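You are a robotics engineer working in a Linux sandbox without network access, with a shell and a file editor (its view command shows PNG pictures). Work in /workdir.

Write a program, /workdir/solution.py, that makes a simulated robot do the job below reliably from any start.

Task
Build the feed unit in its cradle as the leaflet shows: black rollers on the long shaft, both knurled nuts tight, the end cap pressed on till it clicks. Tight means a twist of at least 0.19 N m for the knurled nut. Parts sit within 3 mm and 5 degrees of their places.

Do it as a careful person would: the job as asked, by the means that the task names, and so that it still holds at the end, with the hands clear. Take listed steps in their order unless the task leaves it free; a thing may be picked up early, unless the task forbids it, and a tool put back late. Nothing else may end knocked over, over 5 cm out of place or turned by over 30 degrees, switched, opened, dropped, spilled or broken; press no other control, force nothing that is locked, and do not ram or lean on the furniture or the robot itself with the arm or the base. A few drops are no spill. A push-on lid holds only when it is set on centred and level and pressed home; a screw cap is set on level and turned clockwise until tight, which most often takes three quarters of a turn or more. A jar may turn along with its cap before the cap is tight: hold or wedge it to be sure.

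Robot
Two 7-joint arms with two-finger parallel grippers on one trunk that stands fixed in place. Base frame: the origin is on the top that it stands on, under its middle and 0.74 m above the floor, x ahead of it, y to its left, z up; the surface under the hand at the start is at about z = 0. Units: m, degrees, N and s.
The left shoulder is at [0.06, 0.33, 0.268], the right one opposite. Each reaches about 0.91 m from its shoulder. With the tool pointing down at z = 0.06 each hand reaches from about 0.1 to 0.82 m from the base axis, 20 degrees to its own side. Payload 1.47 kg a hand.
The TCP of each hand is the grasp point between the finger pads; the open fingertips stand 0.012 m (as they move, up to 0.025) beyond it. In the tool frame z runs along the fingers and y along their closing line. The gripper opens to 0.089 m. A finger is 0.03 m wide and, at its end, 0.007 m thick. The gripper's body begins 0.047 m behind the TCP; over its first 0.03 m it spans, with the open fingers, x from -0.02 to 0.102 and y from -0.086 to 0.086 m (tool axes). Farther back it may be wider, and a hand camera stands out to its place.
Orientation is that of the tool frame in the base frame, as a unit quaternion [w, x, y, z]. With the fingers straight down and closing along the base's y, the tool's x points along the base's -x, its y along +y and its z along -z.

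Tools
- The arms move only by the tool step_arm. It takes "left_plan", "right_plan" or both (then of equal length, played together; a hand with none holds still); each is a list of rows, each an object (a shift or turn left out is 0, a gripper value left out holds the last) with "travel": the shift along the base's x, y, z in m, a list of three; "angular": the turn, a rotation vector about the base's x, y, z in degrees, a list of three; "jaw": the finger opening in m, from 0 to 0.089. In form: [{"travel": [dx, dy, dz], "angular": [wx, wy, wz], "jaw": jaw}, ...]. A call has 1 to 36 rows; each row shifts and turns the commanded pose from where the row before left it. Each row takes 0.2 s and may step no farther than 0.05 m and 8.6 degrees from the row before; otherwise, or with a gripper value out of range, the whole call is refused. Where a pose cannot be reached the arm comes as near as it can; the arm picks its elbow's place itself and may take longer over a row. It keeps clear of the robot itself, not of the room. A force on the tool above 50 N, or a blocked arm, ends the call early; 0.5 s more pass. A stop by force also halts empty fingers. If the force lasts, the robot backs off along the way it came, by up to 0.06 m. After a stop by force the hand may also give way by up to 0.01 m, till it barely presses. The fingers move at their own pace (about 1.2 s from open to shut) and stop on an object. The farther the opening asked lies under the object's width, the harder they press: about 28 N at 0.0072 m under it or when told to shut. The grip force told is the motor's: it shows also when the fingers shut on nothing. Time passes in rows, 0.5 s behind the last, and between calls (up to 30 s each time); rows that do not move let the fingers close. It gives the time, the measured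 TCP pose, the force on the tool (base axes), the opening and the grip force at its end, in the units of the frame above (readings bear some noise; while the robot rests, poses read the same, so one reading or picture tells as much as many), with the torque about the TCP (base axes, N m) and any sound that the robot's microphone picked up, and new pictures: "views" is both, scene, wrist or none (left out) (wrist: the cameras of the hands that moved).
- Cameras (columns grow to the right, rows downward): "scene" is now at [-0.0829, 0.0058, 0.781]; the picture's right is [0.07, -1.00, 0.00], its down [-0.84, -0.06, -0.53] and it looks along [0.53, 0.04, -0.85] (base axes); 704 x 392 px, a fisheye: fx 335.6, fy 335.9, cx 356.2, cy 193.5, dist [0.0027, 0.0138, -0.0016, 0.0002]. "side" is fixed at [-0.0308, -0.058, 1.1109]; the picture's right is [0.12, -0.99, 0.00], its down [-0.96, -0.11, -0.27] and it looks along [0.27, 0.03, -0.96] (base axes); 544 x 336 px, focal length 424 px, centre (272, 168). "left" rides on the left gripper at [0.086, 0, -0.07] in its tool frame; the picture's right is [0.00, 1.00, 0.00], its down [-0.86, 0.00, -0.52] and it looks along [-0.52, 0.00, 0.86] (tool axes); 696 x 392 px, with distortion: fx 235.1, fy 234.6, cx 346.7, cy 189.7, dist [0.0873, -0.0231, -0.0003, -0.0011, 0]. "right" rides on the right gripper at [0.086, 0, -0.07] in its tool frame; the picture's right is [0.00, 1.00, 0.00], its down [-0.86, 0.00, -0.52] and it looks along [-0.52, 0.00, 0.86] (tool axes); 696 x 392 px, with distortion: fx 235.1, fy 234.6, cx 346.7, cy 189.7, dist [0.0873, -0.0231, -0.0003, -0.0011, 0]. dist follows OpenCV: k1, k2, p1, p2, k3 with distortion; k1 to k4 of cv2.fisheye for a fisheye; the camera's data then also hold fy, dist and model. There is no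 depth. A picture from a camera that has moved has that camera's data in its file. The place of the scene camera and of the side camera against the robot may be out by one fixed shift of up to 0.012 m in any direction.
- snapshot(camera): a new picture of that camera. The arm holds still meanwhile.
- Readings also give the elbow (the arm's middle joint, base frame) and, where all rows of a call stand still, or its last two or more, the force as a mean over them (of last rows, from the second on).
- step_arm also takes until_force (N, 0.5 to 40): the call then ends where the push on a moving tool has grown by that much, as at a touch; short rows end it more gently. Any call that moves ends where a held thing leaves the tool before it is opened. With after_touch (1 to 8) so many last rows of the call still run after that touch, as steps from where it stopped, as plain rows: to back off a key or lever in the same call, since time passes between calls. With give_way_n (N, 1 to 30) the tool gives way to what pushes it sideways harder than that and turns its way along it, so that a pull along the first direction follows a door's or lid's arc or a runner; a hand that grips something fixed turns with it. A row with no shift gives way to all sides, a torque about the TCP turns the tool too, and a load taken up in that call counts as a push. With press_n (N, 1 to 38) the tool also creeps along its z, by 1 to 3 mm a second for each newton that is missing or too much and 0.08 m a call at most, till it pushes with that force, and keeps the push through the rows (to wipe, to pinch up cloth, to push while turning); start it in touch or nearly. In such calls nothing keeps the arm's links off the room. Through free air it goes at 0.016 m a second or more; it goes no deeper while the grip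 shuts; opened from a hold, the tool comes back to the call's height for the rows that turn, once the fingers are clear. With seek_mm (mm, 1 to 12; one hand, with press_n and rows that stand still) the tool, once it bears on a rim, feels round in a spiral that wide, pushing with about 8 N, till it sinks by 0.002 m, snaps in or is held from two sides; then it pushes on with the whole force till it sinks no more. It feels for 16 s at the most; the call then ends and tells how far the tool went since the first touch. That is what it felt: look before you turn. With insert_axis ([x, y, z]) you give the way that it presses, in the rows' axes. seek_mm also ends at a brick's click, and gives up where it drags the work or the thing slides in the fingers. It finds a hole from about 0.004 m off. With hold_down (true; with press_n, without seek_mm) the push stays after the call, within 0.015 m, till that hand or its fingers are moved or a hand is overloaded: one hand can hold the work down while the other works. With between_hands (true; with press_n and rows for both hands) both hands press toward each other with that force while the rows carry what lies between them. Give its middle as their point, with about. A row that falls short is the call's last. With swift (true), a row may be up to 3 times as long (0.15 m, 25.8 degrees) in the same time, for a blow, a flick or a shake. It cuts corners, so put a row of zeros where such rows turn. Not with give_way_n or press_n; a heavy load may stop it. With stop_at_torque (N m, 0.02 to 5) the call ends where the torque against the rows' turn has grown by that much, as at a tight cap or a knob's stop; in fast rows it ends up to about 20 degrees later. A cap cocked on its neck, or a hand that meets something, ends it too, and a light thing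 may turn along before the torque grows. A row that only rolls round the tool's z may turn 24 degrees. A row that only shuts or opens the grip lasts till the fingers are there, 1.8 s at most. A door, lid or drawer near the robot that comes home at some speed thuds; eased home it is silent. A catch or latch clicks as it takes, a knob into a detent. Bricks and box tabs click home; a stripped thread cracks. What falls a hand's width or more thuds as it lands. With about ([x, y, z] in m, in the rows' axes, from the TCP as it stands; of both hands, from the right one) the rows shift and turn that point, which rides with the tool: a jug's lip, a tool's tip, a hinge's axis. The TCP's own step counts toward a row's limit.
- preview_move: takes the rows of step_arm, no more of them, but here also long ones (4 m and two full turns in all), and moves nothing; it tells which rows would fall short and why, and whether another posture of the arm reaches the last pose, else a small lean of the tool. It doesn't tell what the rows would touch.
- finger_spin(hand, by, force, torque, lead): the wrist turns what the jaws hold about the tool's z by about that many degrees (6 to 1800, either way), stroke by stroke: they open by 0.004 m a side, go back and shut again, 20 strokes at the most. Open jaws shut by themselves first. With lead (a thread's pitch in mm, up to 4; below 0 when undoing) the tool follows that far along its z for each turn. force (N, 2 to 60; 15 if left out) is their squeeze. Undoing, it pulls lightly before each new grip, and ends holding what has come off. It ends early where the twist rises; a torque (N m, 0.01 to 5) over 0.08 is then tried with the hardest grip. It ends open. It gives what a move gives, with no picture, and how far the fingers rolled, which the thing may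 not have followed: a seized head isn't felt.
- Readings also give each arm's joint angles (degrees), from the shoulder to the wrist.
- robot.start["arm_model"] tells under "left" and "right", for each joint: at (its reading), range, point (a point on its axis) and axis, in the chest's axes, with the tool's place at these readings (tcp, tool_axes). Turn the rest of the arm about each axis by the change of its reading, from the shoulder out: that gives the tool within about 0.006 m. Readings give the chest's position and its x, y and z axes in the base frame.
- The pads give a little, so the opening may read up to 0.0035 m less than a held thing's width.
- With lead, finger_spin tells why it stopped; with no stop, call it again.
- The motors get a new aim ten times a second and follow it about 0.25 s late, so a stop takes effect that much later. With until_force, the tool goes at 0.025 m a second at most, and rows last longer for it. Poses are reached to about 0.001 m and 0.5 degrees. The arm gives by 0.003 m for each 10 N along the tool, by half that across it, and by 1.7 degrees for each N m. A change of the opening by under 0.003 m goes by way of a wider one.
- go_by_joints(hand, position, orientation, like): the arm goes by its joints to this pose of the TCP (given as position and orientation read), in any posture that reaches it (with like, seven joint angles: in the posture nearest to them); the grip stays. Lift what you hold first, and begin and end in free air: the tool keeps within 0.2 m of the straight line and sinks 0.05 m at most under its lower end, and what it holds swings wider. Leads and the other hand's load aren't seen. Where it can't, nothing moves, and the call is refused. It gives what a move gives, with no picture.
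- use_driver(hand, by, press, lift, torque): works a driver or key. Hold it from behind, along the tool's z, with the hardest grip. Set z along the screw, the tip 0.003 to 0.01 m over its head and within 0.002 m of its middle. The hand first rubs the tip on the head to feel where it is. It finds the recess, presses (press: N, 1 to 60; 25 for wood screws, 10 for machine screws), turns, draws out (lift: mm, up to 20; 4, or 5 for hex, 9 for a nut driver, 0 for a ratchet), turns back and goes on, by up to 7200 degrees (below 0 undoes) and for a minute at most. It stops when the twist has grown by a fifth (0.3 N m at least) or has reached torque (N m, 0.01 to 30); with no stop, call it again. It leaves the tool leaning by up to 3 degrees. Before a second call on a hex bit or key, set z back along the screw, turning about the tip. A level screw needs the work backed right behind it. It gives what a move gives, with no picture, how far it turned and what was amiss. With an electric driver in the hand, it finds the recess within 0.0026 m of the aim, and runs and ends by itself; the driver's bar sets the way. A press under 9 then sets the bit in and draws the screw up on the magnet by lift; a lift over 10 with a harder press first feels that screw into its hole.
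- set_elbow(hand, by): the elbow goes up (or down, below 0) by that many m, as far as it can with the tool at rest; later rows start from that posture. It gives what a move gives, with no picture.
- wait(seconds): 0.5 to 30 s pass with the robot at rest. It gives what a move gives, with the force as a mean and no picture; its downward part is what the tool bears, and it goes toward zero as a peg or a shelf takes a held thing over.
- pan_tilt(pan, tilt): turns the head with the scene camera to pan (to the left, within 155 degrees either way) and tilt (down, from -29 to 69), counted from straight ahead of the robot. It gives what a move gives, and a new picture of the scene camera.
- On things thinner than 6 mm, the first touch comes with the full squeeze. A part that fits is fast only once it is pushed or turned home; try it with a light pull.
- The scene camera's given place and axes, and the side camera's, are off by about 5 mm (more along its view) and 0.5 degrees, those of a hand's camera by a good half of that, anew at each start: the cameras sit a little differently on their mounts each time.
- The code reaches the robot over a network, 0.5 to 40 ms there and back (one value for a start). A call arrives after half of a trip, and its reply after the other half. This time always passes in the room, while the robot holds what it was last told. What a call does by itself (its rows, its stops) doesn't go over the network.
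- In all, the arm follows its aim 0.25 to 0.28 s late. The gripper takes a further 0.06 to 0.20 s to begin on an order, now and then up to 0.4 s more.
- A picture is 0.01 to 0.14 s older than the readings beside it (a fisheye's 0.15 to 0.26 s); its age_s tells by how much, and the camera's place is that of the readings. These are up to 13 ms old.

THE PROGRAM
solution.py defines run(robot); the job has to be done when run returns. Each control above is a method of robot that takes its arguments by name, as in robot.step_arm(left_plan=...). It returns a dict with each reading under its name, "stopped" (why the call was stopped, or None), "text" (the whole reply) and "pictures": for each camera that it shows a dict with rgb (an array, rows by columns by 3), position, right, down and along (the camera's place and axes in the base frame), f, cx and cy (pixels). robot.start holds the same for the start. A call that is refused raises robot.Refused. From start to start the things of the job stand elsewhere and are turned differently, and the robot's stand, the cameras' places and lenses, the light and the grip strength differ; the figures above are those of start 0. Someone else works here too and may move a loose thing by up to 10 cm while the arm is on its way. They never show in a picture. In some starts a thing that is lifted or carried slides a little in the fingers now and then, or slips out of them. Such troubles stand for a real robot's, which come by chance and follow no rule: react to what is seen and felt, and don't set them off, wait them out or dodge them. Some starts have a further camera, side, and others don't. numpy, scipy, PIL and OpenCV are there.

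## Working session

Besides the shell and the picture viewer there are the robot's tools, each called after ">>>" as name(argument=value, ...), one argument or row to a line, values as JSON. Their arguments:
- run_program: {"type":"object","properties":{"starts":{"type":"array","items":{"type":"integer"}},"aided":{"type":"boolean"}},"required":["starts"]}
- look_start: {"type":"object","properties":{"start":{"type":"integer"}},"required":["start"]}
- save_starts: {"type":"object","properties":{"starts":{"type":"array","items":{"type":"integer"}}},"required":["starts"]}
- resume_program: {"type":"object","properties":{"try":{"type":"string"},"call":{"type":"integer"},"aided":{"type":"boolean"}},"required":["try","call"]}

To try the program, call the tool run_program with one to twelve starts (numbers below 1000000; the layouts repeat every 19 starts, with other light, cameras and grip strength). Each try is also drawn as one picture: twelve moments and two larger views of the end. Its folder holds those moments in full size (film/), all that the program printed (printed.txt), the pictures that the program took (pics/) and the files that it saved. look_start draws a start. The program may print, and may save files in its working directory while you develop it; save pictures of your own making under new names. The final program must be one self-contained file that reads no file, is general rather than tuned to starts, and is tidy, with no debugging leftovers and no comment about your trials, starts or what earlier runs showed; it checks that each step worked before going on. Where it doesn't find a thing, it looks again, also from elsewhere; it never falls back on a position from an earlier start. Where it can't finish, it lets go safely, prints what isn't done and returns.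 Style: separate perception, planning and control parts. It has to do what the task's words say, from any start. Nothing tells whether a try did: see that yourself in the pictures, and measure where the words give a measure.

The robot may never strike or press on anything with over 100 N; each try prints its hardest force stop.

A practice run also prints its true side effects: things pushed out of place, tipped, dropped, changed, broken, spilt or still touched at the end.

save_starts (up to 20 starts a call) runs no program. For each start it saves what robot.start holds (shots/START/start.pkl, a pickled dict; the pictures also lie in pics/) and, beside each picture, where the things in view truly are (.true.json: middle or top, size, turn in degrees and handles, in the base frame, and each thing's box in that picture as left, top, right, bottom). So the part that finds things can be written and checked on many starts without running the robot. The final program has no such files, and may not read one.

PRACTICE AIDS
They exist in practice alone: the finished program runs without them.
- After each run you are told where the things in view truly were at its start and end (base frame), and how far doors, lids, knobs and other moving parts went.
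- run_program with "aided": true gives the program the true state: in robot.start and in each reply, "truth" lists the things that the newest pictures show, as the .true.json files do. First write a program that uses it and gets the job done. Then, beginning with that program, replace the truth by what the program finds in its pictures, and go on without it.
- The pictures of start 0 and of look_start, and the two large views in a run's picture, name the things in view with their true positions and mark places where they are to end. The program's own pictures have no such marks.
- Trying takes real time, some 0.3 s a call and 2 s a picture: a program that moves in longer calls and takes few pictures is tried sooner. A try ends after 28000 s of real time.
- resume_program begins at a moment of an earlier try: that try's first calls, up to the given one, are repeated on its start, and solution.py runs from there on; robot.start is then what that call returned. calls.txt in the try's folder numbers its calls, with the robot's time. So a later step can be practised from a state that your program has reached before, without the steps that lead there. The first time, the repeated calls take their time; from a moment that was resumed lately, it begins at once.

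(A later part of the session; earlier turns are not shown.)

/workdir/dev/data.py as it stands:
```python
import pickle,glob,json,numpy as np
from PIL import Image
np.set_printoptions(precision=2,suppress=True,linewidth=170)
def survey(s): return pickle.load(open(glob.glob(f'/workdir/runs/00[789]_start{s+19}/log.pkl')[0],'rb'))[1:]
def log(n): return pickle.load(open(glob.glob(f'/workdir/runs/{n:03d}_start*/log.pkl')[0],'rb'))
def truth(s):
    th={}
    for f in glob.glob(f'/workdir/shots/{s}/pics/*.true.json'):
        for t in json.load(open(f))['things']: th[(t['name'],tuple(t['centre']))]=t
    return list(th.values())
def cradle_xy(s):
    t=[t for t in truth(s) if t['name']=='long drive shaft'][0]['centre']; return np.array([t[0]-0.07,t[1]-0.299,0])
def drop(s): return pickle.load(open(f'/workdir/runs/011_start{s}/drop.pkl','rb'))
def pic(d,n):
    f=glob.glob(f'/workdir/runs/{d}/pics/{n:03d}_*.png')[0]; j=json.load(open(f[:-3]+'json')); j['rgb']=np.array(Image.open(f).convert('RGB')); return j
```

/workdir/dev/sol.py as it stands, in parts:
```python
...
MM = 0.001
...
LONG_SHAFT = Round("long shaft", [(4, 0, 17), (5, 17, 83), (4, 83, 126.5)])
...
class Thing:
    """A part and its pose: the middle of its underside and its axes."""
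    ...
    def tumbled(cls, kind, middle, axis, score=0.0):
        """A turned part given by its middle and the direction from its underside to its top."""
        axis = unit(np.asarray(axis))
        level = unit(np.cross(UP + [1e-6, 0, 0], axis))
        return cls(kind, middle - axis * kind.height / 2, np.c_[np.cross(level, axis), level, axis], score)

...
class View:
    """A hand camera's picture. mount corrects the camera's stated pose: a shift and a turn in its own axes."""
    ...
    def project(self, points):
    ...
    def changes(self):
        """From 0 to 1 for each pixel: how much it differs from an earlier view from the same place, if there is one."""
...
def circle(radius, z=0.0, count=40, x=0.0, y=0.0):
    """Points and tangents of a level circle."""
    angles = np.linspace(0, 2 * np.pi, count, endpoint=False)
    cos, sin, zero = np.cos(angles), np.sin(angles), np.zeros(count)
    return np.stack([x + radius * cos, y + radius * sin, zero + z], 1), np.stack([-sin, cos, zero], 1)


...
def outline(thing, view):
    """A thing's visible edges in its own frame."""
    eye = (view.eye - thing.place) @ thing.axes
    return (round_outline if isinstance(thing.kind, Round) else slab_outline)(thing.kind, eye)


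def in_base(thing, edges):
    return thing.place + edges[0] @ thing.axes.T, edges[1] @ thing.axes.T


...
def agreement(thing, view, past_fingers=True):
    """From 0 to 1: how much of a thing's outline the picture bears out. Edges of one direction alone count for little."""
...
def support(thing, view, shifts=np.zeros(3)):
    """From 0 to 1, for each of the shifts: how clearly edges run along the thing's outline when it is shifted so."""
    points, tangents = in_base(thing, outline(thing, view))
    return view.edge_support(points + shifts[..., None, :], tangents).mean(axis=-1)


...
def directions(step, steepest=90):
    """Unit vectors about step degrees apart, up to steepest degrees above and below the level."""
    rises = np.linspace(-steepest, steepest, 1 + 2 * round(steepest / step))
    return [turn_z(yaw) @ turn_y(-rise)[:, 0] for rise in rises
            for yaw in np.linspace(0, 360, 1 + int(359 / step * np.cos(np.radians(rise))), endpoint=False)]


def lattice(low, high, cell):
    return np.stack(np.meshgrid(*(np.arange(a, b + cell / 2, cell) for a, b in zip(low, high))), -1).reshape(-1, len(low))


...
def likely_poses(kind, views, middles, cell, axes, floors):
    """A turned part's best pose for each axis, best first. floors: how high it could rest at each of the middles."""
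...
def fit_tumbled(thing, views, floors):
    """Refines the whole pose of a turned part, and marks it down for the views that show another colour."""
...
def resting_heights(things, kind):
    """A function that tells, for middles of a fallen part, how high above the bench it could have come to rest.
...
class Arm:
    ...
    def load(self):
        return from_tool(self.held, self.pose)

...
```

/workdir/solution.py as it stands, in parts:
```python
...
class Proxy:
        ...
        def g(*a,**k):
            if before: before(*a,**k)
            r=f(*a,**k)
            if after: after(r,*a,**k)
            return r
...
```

>>> run_program(
  starts=[3,15,5,10],
  aided=true,
)

```text
start 3: the program ran to its end; ended at 79 s after 41 calls; force stops 0; side effects: none; picture: runs/013_start3/film.png
truly, at the start (base frame, m): lower frame middle [0.193, -0.342, 0.054], turned -78.0 degrees; top plate middle [0.399, -0.496, 0.005], turned 173.0 degrees; flanged bush middle [0.435, -0.327, 0.009], turned -124.0 degrees; flanged bush middle [0.305, -0.04, 0.009], turned -13.0 degrees; flanged bush middle [0.447, -0.232, 0.009], turned -114.0 degrees; flanged bush middle [0.443, -0.171, 0.009], turned 63.0 degrees; long drive shaft middle [0.392, -0.026, 0.068], turned -90.0 degrees; short idler shaft middle [0.392, -0.074, 0.056], turned -90.0 degrees; spacer sleeve middle [0.252, -0.581, 0.006], turned 40.0 degrees; rubber roller middle [0.162, -0.508, 0.01], turned -157.0 degrees; spacer sleeve middle [0.257, -0.249, 0.006], turned -99.0 degrees; rubber roller middle [0.27, -0.528, 0.01], turned 110.0 degrees; spacer sleeve middle [0.135, -0.615, 0.006], turned -127.0 degrees; nylon roller middle [0.466, -0.599, 0.01], turned -3.0 degrees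; spacer sleeve middle [0.473, -0.423, 0.006], turned -145.0 degrees; nylon roller middle [0.407, -0.417, 0.01], turned 105.0 degrees
truly, at the end (base frame, m): lower frame middle [0.193, -0.342, 0.054], turned -78.0 degrees; top plate middle [0.399, -0.496, 0.005], turned 173.0 degrees; flanged bush middle [0.435, -0.327, 0.009], turned -124.0 degrees; flanged bush middle [0.305, -0.04, 0.009], turned -13.0 degrees; flanged bush middle [0.447, -0.232, 0.009], turned -114.0 degrees; flanged bush middle [0.443, -0.171, 0.009], turned 63.0 degrees; long drive shaft middle [0.392, -0.026, 0.068], turned -90.0 degrees; short idler shaft middle [0.392, -0.074, 0.056], turned -90.0 degrees; spacer sleeve middle [0.252, -0.581, 0.006], turned 40.0 degrees; rubber roller middle [0.162, -0.508, 0.01], turned -157.0 degrees; spacer sleeve middle [0.257, -0.249, 0.006], turned -99.0 degrees; rubber roller middle [0.27, -0.528, 0.01], turned 110.0 degrees; spacer sleeve middle [0.135, -0.615, 0.006], turned -127.0 degrees; nylon roller middle [0.466, -0.599, 0.01], turned -3.0 degrees; spacer sleeve middle [0.473, -0.423, 0.006], turned -145.0 degrees; nylon roller middle [0.407, -0.417, 0.01], turned 105.0 degrees

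start 15: the program ran to its end; ended at 174 s after 88 calls; force stops 0; side effects: none; picture: runs/013_start15/film.png
truly, at the start (base frame, m): lower frame middle [0.412, 0.154, 0.054], turned -108.0 degrees; top plate middle [0.402, -0.324, 0.005], turned -91.0 degrees; flanged bush middle [0.199, 0.019, 0.009], turned 18.0 degrees; flanged bush middle [0.122, 0.014, 0.009], turned 68.0 degrees; flanged bush middle [0.298, 0.288, 0.009], turned 126.0 degrees; flanged bush middle [0.378, 0.024, 0.009], turned 167.0 degrees; long drive shaft middle [0.342, 0.224, 0.068], turned -90.0 degrees; short idler shaft middle [0.342, 0.176, 0.056], turned -90.0 degrees; spacer sleeve middle [0.036, -0.217, 0.006], turned -45.0 degrees; rubber roller middle [0.327, -0.209, 0.01], turned 169.0 degrees; spacer sleeve middle [0.212, -0.256, 0.006], turned -121.0 degrees; rubber roller middle [0.174, -0.134, 0.01], turned 151.0 degrees; spacer sleeve middle [0.084, -0.128, 0.006], turned 160.0 degrees; nylon roller middle [0.217, -0.302, 0.01], turned 19.0 degrees; spacer sleeve middle [0.162, -0.034, 0.006], turned 131.0 degrees; nylon roller middle [0.271, -0.367, 0.01], turned -129.0 degrees
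truly, at the end (base frame, m): lower frame middle [0.412, 0.154, 0.054], turned -108.0 degrees; top plate middle [0.402, -0.324, 0.005], turned -91.0 degrees; flanged bush middle [0.199, 0.019, 0.009], turned 18.0 degrees; flanged bush middle [0.122, 0.014, 0.009], turned 68.0 degrees; flanged bush middle [0.298, 0.288, 0.009], turned 126.0 degrees; flanged bush middle [0.378, 0.024, 0.009], turned 167.0 degrees; long drive shaft middle [0.342, 0.224, 0.068], turned -90.0 degrees; short idler shaft middle [0.342, 0.176, 0.056], turned -90.0 degrees; spacer sleeve middle [0.036, -0.217, 0.006], turned -45.0 degrees; rubber roller middle [0.327, -0.209, 0.01], turned 169.0 degrees; spacer sleeve middle [0.212, -0.256, 0.006], turned -121.0 degrees; rubber roller middle [0.174, -0.134, 0.01], turned 151.0 degrees; spacer sleeve middle [0.084, -0.128, 0.006], turned 160.0 degrees; nylon roller middle [0.217, -0.302, 0.01], turned 19.0 degrees; spacer sleeve middle [0.162, -0.034, 0.006], turned 131.0 degrees; nylon roller middle [0.332, -0.375, 0.01], turned -128.0 degrees

start 5: the program ran to its end; ended at 78 s after 41 calls; force stops 0; side effects: none; picture: runs/013_start5/film.png
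truly, at the start (base frame, m): lower frame middle [0.464, -0.231, 0.054], turned -79.0 degrees; top plate middle [0.475, -0.435, 0.005], turned -84.0 degrees; flanged bush middle [0.414, -0.432, 0.009], turned -39.0 degrees; flanged bush middle [0.185, -0.367, 0.009], turned 49.0 degrees; flanged bush middle [0.357, -0.12, 0.009], turned -135.0 degrees; flanged bush middle [0.397, -0.324, 0.009], turned -42.0 degrees; long drive shaft middle [0.392, -0.026, 0.068], turned -90.0 degrees; short idler shaft middle [0.392, -0.074, 0.056], turned -90.0 degrees; spacer sleeve middle [0.343, -0.19, 0.006], turned 2.0 degrees; rubber roller middle [0.421, -0.607, 0.01], turned -29.0 degrees; spacer sleeve middle [0.245, -0.668, 0.006], turned 145.0 degrees; rubber roller middle [0.147, -0.467, 0.01], turned 110.0 degrees; spacer sleeve middle [0.225, -0.354, 0.006], turned 5.0 degrees; nylon roller middle [0.384, -0.553, 0.01], turned 9.0 degrees; spacer sleeve middle [0.197, -0.435, 0.006], turned -134.0 degrees; nylon roller middle [0.283, -0.473, 0.01], turned 138.0 degrees
truly, at the end (base frame, m): lower frame middle [0.464, -0.231, 0.054], turned -79.0 degrees; top plate middle [0.475, -0.435, 0.005], turned -84.0 degrees; flanged bush middle [0.414, -0.432, 0.009], turned -39.0 degrees; flanged bush middle [0.185, -0.367, 0.009], turned 49.0 degrees; flanged bush middle [0.357, -0.12, 0.009], turned -135.0 degrees; flanged bush middle [0.397, -0.324, 0.009], turned -42.0 degrees; long drive shaft middle [0.392, -0.026, 0.068], turned -90.0 degrees; short idler shaft middle [0.392, -0.074, 0.056], turned -90.0 degrees; spacer sleeve middle [0.343, -0.19, 0.006], turned 2.0 degrees; rubber roller middle [0.421, -0.607, 0.01], turned -29.0 degrees; spacer sleeve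 middle [0.245, -0.668, 0.006], turned 145.0 degrees; rubber roller middle [0.147, -0.467, 0.01], turned 110.0 degrees; spacer sleeve middle [0.225, -0.354, 0.006], turned 5.0 degrees; nylon roller middle [0.384, -0.553, 0.01], turned 9.0 degrees; spacer sleeve middle [0.197, -0.435, 0.006], turned -134.0 degrees; nylon roller middle [0.283, -0.473, 0.01], turned 138.0 degrees

start 10: the program ran to its end; ended at 913 s after 407 calls; force stops 0; side effects: none; picture: runs/013_start10/film.png
truly, at the start (base frame, m): lower frame middle [0.439, 0.146, 0.054], turned -22.0 degrees; top plate middle [0.477, -0.132, 0.005], turned -100.0 degrees; flanged bush middle [0.192, 0.214, 0.009], turned -113.0 degrees; flanged bush middle [0.329, 0.324, 0.009], turned -173.0 degrees; flanged bush middle [0.089, 0.072, 0.009], turned -28.0 degrees; flanged bush middle [0.383, 0.019, 0.009], turned -132.0 degrees; long drive shaft middle [0.392, 0.274, 0.068], turned -90.0 degrees; short idler shaft middle [0.392, 0.226, 0.056], turned -90.0 degrees; spacer sleeve middle [0.244, -0.057, 0.006], turned 106.0 degrees; rubber roller middle [0.404, -0.08, 0.01], turned 154.0 degrees; spacer sleeve middle [0.117, 0.025, 0.006], turned -91.0 degrees; rubber roller middle [0.251, -0.154, 0.01], turned -52.0 degrees; spacer sleeve middle [0.491, -0.318, 0.006], turned -34.0 degrees; nylon roller middle [0.365, -0.24, 0.01], turned 5.0 degrees; spacer sleeve middle [0.452, -0.289, 0.006], turned 58.0 degrees; nylon roller middle [0.357, -0.349, 0.01], turned 159.0 degrees
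truly, at the end (base frame, m): lower frame middle [0.322, -0.025, 0.062], turned -90.0 degrees; top plate middle [0.477, -0.132, 0.005], turned -100.0 degrees; flanged bush middle [0.192, 0.214, 0.009], turned -113.0 degrees; flanged bush middle [0.322, -0.01, 0.019], turned 135.0 degrees; flanged bush middle [0.321, -0.041, 0.019], turned -135.0 degrees; flanged bush middle [0.393, 0.019, 0.009], turned -106.0 degrees; long drive shaft middle [0.381, -0.029, 0.005], turned 179.0 degrees; short idler shaft middle [0.392, 0.226, 0.056], turned -90.0 degrees; spacer sleeve middle [0.244, -0.057, 0.006], turned 106.0 degrees; rubber roller middle [0.404, -0.08, 0.01], turned 154.0 degrees; spacer sleeve middle [0.182, 0.074, 0.006], turned -70.0 degrees; rubber roller middle [0.251, -0.154, 0.01], turned -52.0 degrees; spacer sleeve middle [0.491, -0.318, 0.006], turned -34.0 degrees; nylon roller middle [0.365, -0.24, 0.01], turned 5.0 degrees; spacer sleeve middle [0.452, -0.289, 0.006], turned 58.0 degrees; nylon roller middle [0.357, -0.349, 0.01], turned 159.0 degrees
```

```bash
cd /workdir/runs; grep -A12 CRASH 013_start3/trace.txt | tail -3; tail -12 013_start3/trace.txt | cut -c1-200; tail -12 013_start15/trace.txt | cut -c1-200; grep "^#" 013_start10/trace.txt | cut -c1-230
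```

```text
29 51.4 step r 17  [  87.6 -679.9  348.3] [0.1, 0.3, 0.1] 0.0888   
30 58.9 step l 31  [463.4 -25.6 250. ] [0.6, 0.1, 0.0] 0.089   
32 snapshot {'camera': 'left'}
33 61.5 step l 5  [330.3 -26.9 247.7] [-0.1, 0.7, -0.1] 0.089   
35 snapshot {'camera': 'left'}
36 65.8 step l 13  [ 327.9 -125.4  250.9] [-0.3, -0.3, 0.7] 0.089   
38 snapshot {'camera': 'left'}
39 69.6 step l 13  [ 273.6 -252.6  249.6] [0.3, 0.1, -0.7] 0.089   
# 39 TROUBLE the left hand did not get to [ 0.3 -0.3  0.2] (None)
40 77.4 step l 36  [178.9 549.1 341.5] [0.9, 0.0, -0.4] 0.089   
41 79.4 step l 7  [ 89.9 678.  348.9] [0.1, -0.1, -0.4] 0.089   
# 41 END None 79.4
# 84 TROUBLE the left hand did not get to [ 0.  -0.2  0.1] (None)
# 84 TAKE 0 spacer sleeve left aside cost 1.6 [  36.2 -216.7    0. ] lean 0 tilt 24 24 roll 322 320 t 166.5
85 169.2 step l 35  [ 111.4 -174.7  217.8] [-0.3, -0.5, 0.7] 0.0247   
# 85 TROUBLE the left hand did not get to [ 0.  -0.2  0.1] (None)
# 85 TAKE 0 spacer sleeve left aside cost 1.9 [  36.2 -216.7    0. ] lean 0 tilt 8 8 roll 332 320 t 169.2
86 172.1 step l 35  [ 111.4 -174.7  217.9] [1.2, -0.5, 0.7] 0.0247   
# 86 TROUBLE the left hand did not get to [ 0.  -0.2  0.1] (None)
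# 86 TROUBLE the lower frame could not be fitted
87 172.8 step l 36  [ 111.4 -174.7  217.9] [-0.2, -0.4, 0.1] 0.0247   
88 174.0 step l 3  [  67.2 -120.5  220.9] [0.3, 0.4, -0.7] 0.0247   
# 88 TROUBLE the left hand did not get to [0.1 0.7 0.3] (None)
# 88 END 0 174.0
# 59 SURVEY [322.6 -24.9   0. ] 90.09 20 [array([ 0.6,  0.6, -0.4, -1.8,  1.1,  0.4]), array([-0.3,  1.8, -5.3, -3.1,  1.3,  2. ])]
# 59 TAKE 0 spacer sleeve left aside cost 1.3 [117.8  24.6   0. ] lean 0 tilt 8 8 roll 280 285 t 92.0
# 63 SEEN take spacer sleeve [0.2 0.1 0. ] 0.47 true [-0.8  0.4  0.   0. ]
# 71 DOWN [-140.    99.8    0.7] False
# 72 TAKE 0 end cap left aside cost 1.2 [ 170.9 -355.6    0. ] lean 0 tilt 24 24 roll 291 298 t 119.4
# 76 SEEN take end cap [-0.   0.8  0. ] 0.47 true None
# 84 DOWN [-159.3 -140.4   -0.9] False
# 85 TAKE 0 lower frame left fit cost 0.9 [440.1 145.8   0. ] lean 0 tilt 0 0 roll 183 144 t 143.0
# 92 SEEN take lower frame [-1.4  0.5  0. ] 0.36 true [-0.8 -0.2  0.   0. ]
# 99 SEEN fit lower frame [0.2 0.  0. ] 0.25 true [-0.5  0.   0.7  0. ]
# 101 DOWN [ 0.3 -0.3 14.7] True
# 102 STIR 0.0007 [ 0.2  0.  14. ]
# 103 DOWN [-0.1  0.2 13.8] True
# 104 STIR 0.0015 [-0.1 -0.1  8.2]
# 105 DOWN [-0.3 -0.2  8.2] True
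# 106 TAKE 1 flanged bush left fit cost 0.5 [329.9 323.2   0. ] lean 0 tilt 0 0 roll 171 172 t 175.8
# 110 SEEN take flanged bush [-0.7  0.6  0. ] 0.53 true [-0.9  0.8 -0.   0. ]
# 117 SEEN fit flanged bush [ 1.  -0.6  0. ] 0.48 true [ 0.2 -0.9 -1.2  0. ]
# 125 DOWN [ 0.1  0.5 10.9] True
# 126 TAKE 2 flanged bush left fit cost 0.6 [89.1 71.3  0. ] lean 0 tilt 0 0 roll 294 145 t 208.9
# 130 SEEN take flanged bush [-0.4  0.1  0. ] 0.54 true [-0.1  0.7 -0.   0. ]
# 137 SEEN fit flanged bush [ 0.1 -5.8  0. ] 0.21 true [ 0.1 -0.2  0.4  1. ]
# 144 DOWN [-0.2  0.   9.9] True
# 145 TAKE 3 long shaft left fit cost 0.4 [392.3 274.    5. ] lean 0 tilt 0 0 roll 150 152 t 237.8
# 149 SEEN take long shaft [ 0.2 -0.2  0. ] 0.37 true [-0.3 -0.  -0.3  0. ]
# 154 TROUBLE the long shaft slipped out of the fingers
# 154 SEARCH long shaft
# 195 EXAM flanged bush [393.5  18.2   9. ] 0.47 -> [392.7  18.9   9.3] lean 1 score 0.29 true [ 0.3  0.1 -0.3  0. ]
# 195 TUMB long shaft [(array([ 505., -211.,    8.]), 0.15), (array([381., -45.,   5.]), 0.15), (array([ 506., -209.,    6.]), 0.15), (array([ 120., -341.,    7.]), 0.11)]
# 205 EXAM long shaft [ 504.9 -211.3    7.8] 0.15 -> [ 497.9 -162.4   13.9] lean 98 score 0.07 true [-116.9  133.4   -8.9   90. ]
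# 214 EXAM long shaft [380.7 -45.    5.4] 0.15 -> [373.8 -15.5  19.4] lean 93 score 0.05 true [  7.2 -13.5 -14.4  90. ]
# 224 EXAM long shaft [ 505.8 -208.9    5.8] 0.15 -> [ 498.6 -162.7   13.5] lean 100 score 0.09 true [-117.6  133.7   -8.5   90. ]
# 252 TUMB long shaft [(array([ 493., -263.,   12.]), 0.1), (array([230., 182.,   6.]), 0.1), (array([ 73., 387.,   5.]), 0.09), (array([288., -13.,   9.]), 0.09)]
# 262 EXAM long shaft [ 493.2 -262.6   12.2] 0.10 -> [ 517.1 -225.4   28.9] lean 103 score 0.05 true [-136.1  196.4  -23.9   90. ]
# 271 EXAM long shaft [230.2 182.5   6.2] 0.10 -> [235.4 177.2  12.2] lean 82 score 0.08 true [156.6  48.8  43.8   0. ]
# 281 EXAM long shaft [287.7 -13.4   9.4] 0.09 -> [294.3 -59.8  17.4] lean 88 score 0.11 true [ 86.7  30.8 -12.4  90. ]
# 281 TROUBLE it is nowhere to be seen
# 281 SEARCH long shaft
# 312 TUMB long shaft [(array([381., -45.,   5.]), 0.15), (array([541., 103.,   8.]), 0.12), (array([529., -69.,   7.]), 0.12), (array([ 120., -341.,    6.]), 0.1)]
# 321 EXAM long shaft [380.6 -45.    5.2] 0.15 -> [373.2 -37.6  12.2] lean 83 score 0.06 true [ 7.8  8.6 -7.2 90. ]
# 330 EXAM long shaft [540.8 102.6   8.4] 0.12 -> [538.6  63.5  14.4] lean 98 score 0.08 true [-157.6  -92.5   -9.4   90. ]
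# 340 EXAM long shaft [528.6 -68.8   6.9] 0.12 -> [541.9 -62.    5.1] lean 89 score 0.09 true [-160.9   33.    -0.1   90. ]
# 368 TUMB long shaft [(array([303.,  58.,  25.]), 0.16), (array([ 498., -263.,   14.]), 0.1), (array([327.,  53.,  76.]), 0.1), (array([291., -39.,  11.]), 0.1)]
# 377 EXAM long shaft [302.8  57.5  25.1] 0.16 -> [288.7   7.2  12. ] lean 88 score 0.09 true [ 92.3 -36.2  -7.   90. ]
# 387 EXAM long shaft [ 497.8 -263.    13.8] 0.10 -> [ 512.4 -227.3   33.9] lean 109 score 0.08 true [-131.4  198.3  -28.9   90. ]
# 396 EXAM long shaft [327.1  53.   75.9] 0.10 -> [356.7 -15.   93.5] lean 57 score 0.00 true [ 24.3 -14.  -88.5  90. ]
# 405 EXAM long shaft [290.8 -38.9  10.6] 0.10 -> [293.6 -49.2  18.6] lean 93 score 0.09 true [ 87.4  20.2 -13.6  90. ]
# 405 TROUBLE it is nowhere to be seen
# 405 TROUBLE the long shaft could not be fitted
# 407 END 3 912.8
```

```bash
cd /workdir/runs; grep "^#" 013_start15/trace.txt | head -8 | cut -c1-200; sed -n '/^149 /,/^155 /p' 013_start10/trace.txt | cut -c1-200; cd ../dev; cat >> data.py <<'EOF'
def rec(d): return pickle.load(open(f'/workdir/runs/{d}/rec.pkl','rb'))
def view(d,n,eye=None,axes=None,earlier=None):
    import sol
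    v=sol.View(pic(d,n))
    if eye is not None: v.eye,v.axes=eye,axes
    if earlier: v.earlier=view(d,earlier)
    return v
def thing(t):
    import sol
    N={k.name:k for k in vars(sol).values() if isinstance(k,(sol.Round,sol.Slab))}; N[None]=None
    return sol.Thing(N[t[0]],*t[1:])
def draw(v,things,centre=None,size=(696,392),scale=1):
    import sol,cv2
    c=np.array([348,196.]) if centre is None else v.project(centre)
    im=cv2.resize(cv2.getRectSubPix(v.rgb.astype(np.uint8),size,tuple(map(float,c))),None,fx=scale,fy=scale,interpolation=cv2.INTER_CUBIC)
    for t,col in zip(things,[(255,255,0),(0,255,0),(255,0,255)]):
        for p in (v.project(sol.in_base(t,sol.outline(t,v))[0])-c+np.array(size)/2)*scale-0.5: cv2.circle(im,(int(round(p[0])),int(round(p[1]))),0,col,-1)
    return im
def show(tiles,cols):
    import cv2
    tiles=list(tiles)+[tiles[0]*0]*(-len(tiles)%cols)
    cv2.imwrite('/workdir/pics/m.png',np.vstack([np.hstack(tiles[i:i+cols]) for i in range(0,len(tiles),cols)])[...,::-1])
EOF
cat > t1.py <<'EOF'
from sol import *
from data import *
d='013_start10'; R=rec(d); r=[r for r in R if r['n']==214][0]; V=[view(d,*v) for v in r['views']]
t=Thing.tumbled(LONG_SHAFT,np.array([.381,-.029,.005]),[0,1,0])
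q=[r for r in R if r['who']=='tumb'][0]; W=[view(d,*v) for v in q['views']]; w=W[3]
m=copy.copy(w); m.rgb=w.rgb*(0.25+0.75*w.changes[...,None])
show([draw(v,[],t.middle,(400,300),1) for v in V]+[draw(x,[],None,(400,300),1) for x in (w,w.earlier,m)],3)
EOF
python t1.py
```

```text
# 53 SURVEY [272.2 -74.8   0. ] 89.96 17 [array([ 1.6,  0.2, -1.2,  4.3,  2. ,  0.3]), array([ 2.5, -2.6, -0.2, -3.4, -1.1,  2.1])]
# 53 TAKE 0 white roller right aside cost 0.9 [ 271. -367.    0.] lean 0 tilt 8 8 roll 190 189 t 89.5
# 58 SEEN take white roller [-0.1 -0.4  0. ] 0.53 true [ 0. -0.  0.  0.]
# 65 DOWN [  59.5 -300.1   -0. ] False
# 66 TAKE 0 belt pulley right aside cost 0.9 [342.5 -59.6   0. ] lean 0 tilt 0 0 roll 136 171 t 122.0
# 70 SEEN take belt pulley [ 0.  -0.4  0. ] 0.53 true None
# 77 DOWN [101.2 -79.    0.2] False
# 78 TAKE 0 spacer sleeve left aside cost 1.8 [  36.2 -216.7    0. ] lean 0 tilt 15 15 roll 52 261 t 142.1
149 snapshot {'camera': 'left'}
# 149 SEEN take long shaft [ 0.2 -0.2  0. ] 0.37 true [-0.3 -0.  -0.3  0. ]
150 245.5 step l 2 {'until_force': 6} [392.3 274.3 120.8] [1.2, 0.3, -0.2] 0.0157   
151 246.2 step l 1  [392.8 273.1 119.6] [-0.3, -0.1, -0.5] 0.0157   
152 246.9 step l 1  [392.1 273.4 120. ] [0.4, 0.7, 0.2] 0.0157   
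153 248.3 step l 1  [392.1 273.4 119.9] [-0.8, -0.1, 1.1] 0.0079   
154 253.1 step l 21  [320.7 -11.4 245.8] [-0.3, -0.2, -0.3] 0.0  thud 
# 154 TROUBLE the long shaft slipped out of the fingers
# 154 SEARCH long shaft
155 253.8 step l 23  [320.6 -11.4 245.8] [0.0, -0.3, 0.2] 0.0 the held thing left the tool; the commanded pose is now the   Traceback (most recent call last):
  File "/workdir/dev/t1.py", line 3, in <module>
    d='013_start10'; R=rec(d); r=[r for r in R if r['n']==214][0]; V=[view(d,*v) for v in r['views']]
                                                                      ~~~~^^^^^^
  File "/workdir/dev/data.py", line 19, in view
    v=sol.View(pic(d,n))
               ~~~^^^^^
  File "/workdir/dev/data.py", line 15, in pic
    f=glob.glob(f'/workdir/runs/{d}/pics/{n:03d}_*.png')[0]; j=json.load(open(f[:-3]+'json')); j['rgb']=np.array(Image.open(f).convert('RGB')); return j
      ~~~~~~~~~~~~~~~~~~~~~~~~~~~~~~~~~~~~~~~~~~~~~~~~~~^^^
IndexError: list index out of range
```

View /workdir/pics/m.png

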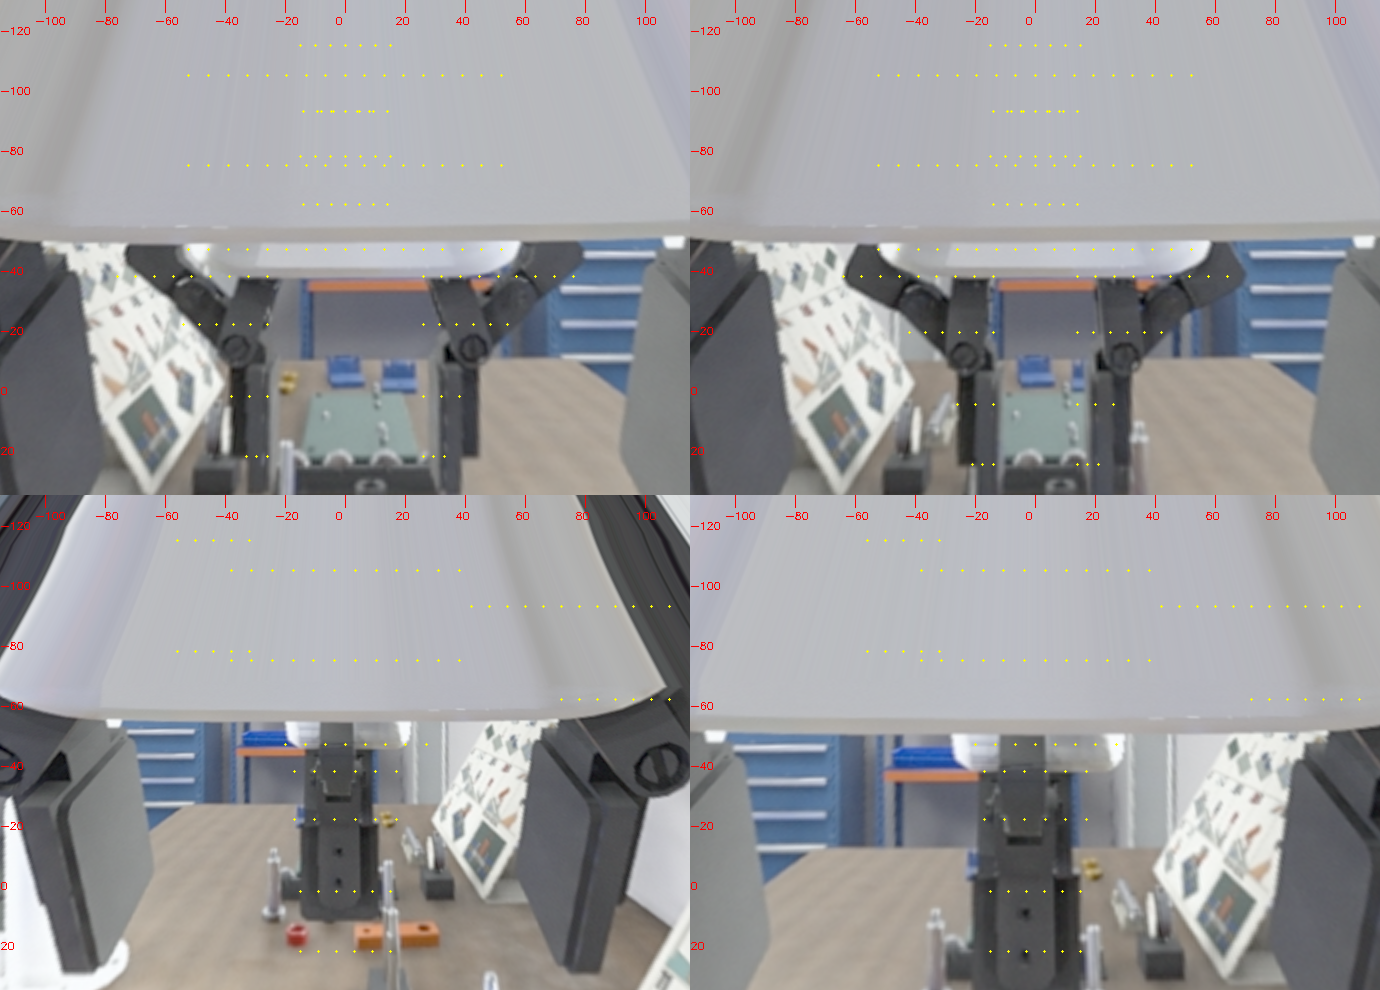

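```bash
cd /workdir/runs; ls 013_start10/pics | grep png | tr '\n' ' ' | cut -c1-900; echo; grep -c snapshot 013_start10/trace.txt; ls 013_start10/pics | grep -c png; df -h /workdir | tail -1
```

```text
000_left.png 000_right.png 000_scene.png 000_side.png 006_right.png 010_right.png 013_right.png 017_right.png 021_right.png 024_right.png 028_right.png 032_right.png 035_right.png 039_right.png 045_left.png 048_left.png 052_left.png 056_left.png 059_left.png 063_left.png 067_left.png 070_left.png 074_left.png 079_left.png 095_left.png 110_left.png 115_left.png 123_left.png 136_left.png 144_left.png 159_left.png 166_left.png 179_left.png 190_left.png 193_left.png 196_left.png 199_left.png 203_left.png 207_right.png 211_right.png 214_right.png 217_right.png 220_right.png 224_right.png 227_right.png 230_right.png 235_right.png 238_right.png 241_right.png 245_right.png 248_right.png 251_right.png 256_right.png 259_right.png 262_right.png 266_right.png 269_right.png 272_right.png 275_right.png 278_right.png 283_left.png 286_left.png 289_left.png 292_left.png 297_right.png 300_right.png 303_ri

109
113
/dev/vda        252G  3.0G   79G   4% /
```

```bash
cd /workdir/dev; cat >> data.py <<'EOF'
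import functools
@functools.lru_cache(None)
def picmap(d):
    ns=[int(l.split()[0]) for l in open(f'/workdir/runs/{d}/trace.txt') if ' snapshot ' in l]
    fs=sorted((f for f in glob.glob(f'/workdir/runs/{d}/pics/*.png') if '/000_' not in f),key=lambda f:int(f.split('/')[-1].split('_')[0]))
    return dict(zip(ns,fs))
def pic(d,n):
    f=picmap(d)[n]; j=json.load(open(f[:-3]+'json')); j['rgb']=np.array(Image.open(f).convert('RGB')); return j
EOF
python t1.py
```

```text
(no output)
```

View /workdir/pics/m.png

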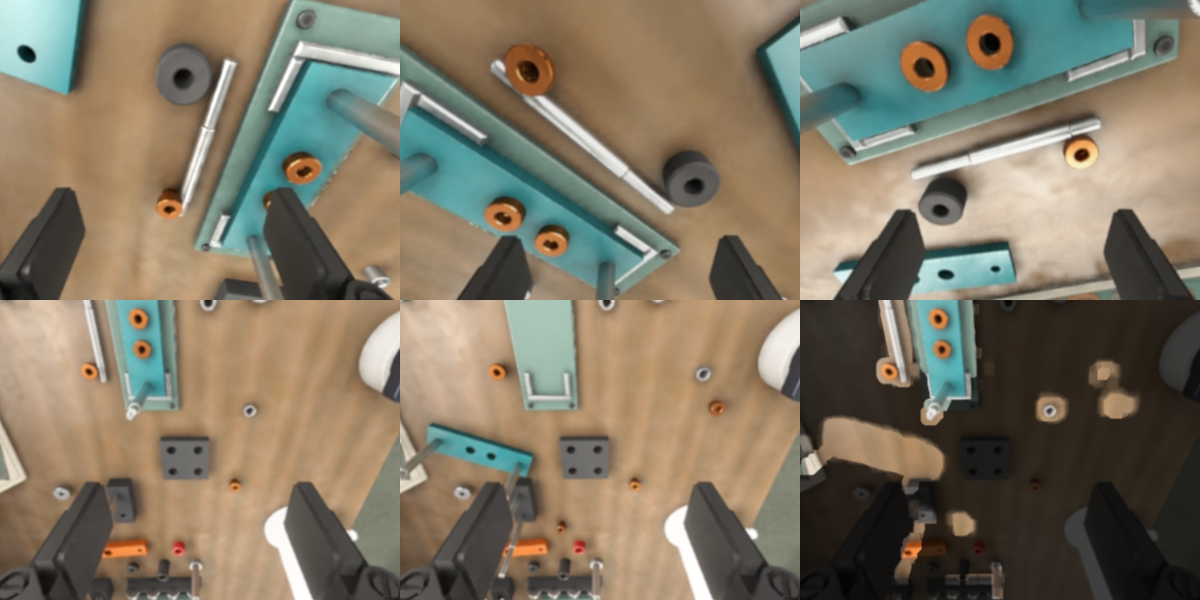

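```bash
cd /workdir/dev; cat > t1.py <<'EOF'
from sol import *
from data import *
d='013_start10'; R=rec(d); r=[r for r in R if r['n']==214][0]; V=[view(d,*v) for v in r['views']]
T=[thing(t) for t in r['things']]; fl=resting_heights(T,LONG_SHAFT); g=thing(r['thing'])
t=Thing.tumbled(LONG_SHAFT,np.array([.381,-.029,.005]),[0,-1,0])
f=fit_tumbled(t,V,fl); print(f.middle*1000,f.axes[:,2],f.score,[agreement(f,v) for v in V],[agreement(f,v.hues) for v in V],[support(f,v) for v in V])
kind=LONG_SHAFT; span=[0.4*kind.size+4*MM]*2+[.015]
for x in likely_poses(kind,V,lattice(g.middle-span,g.middle+span,kind.size/20),kind.size/20,directions(6,24),fl)[:8]: print(x.middle*1000,x.axes[:,2],x.score)
print(likely_poses(kind,V,lattice(f.middle-.006,f.middle+.006,kind.size/20),kind.size/20,[f.axes[:,2]],fl)[0].score)
E=[]
for v in V:
    e=copy.copy(v); e.rgb=np.repeat(np.linalg.norm(v.edge_field,axis=2)[...,None]*255,3,2); E.append(e)
show([draw(v,[f],t.middle,(220,170),2) for v in V]+[draw(v,[],t.middle,(220,170),2) for v in E],3)
EOF
python t1.py
```

```text
[380.73 -28.75   5.35] [-0.02 -1.    0.  ] 0.23650659524812315 [0.258410836597594, 0.3000923321444694, 0.29728108820280735] [0.19592925681147222, 0.2069914666695139, 0.16033459106288198] [np.float32(0.5350156), np.float32(0.5442073), np.float32(0.52198875)]
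[370.37 -23.66  15.7 ] [0.08 0.98 0.21] 0.1266835331916809
[383.02 -23.66   9.38] [-0.   -0.99  0.1 ] 0.12636366486549377
[370.37 -23.66  15.7 ] [ 0.08 -0.98  0.21] 0.12548670172691345
[370.37 -23.66   9.38] [0. 1. 0.] 0.12383498251438141
[370.37 -23.66  15.7 ] [ 0.1  -0.99  0.1 ] 0.12202346324920654
[370.37 -23.66  15.7 ] [-0.1   0.99 -0.1 ] 0.11984492838382721
[370.37 -23.66  15.7 ] [0.   0.99 0.1 ] 0.11938365548849106
[383.02 -29.99   3.05] [-0. -1.  0.] 0.11820755153894424
0.14977209270000458
```

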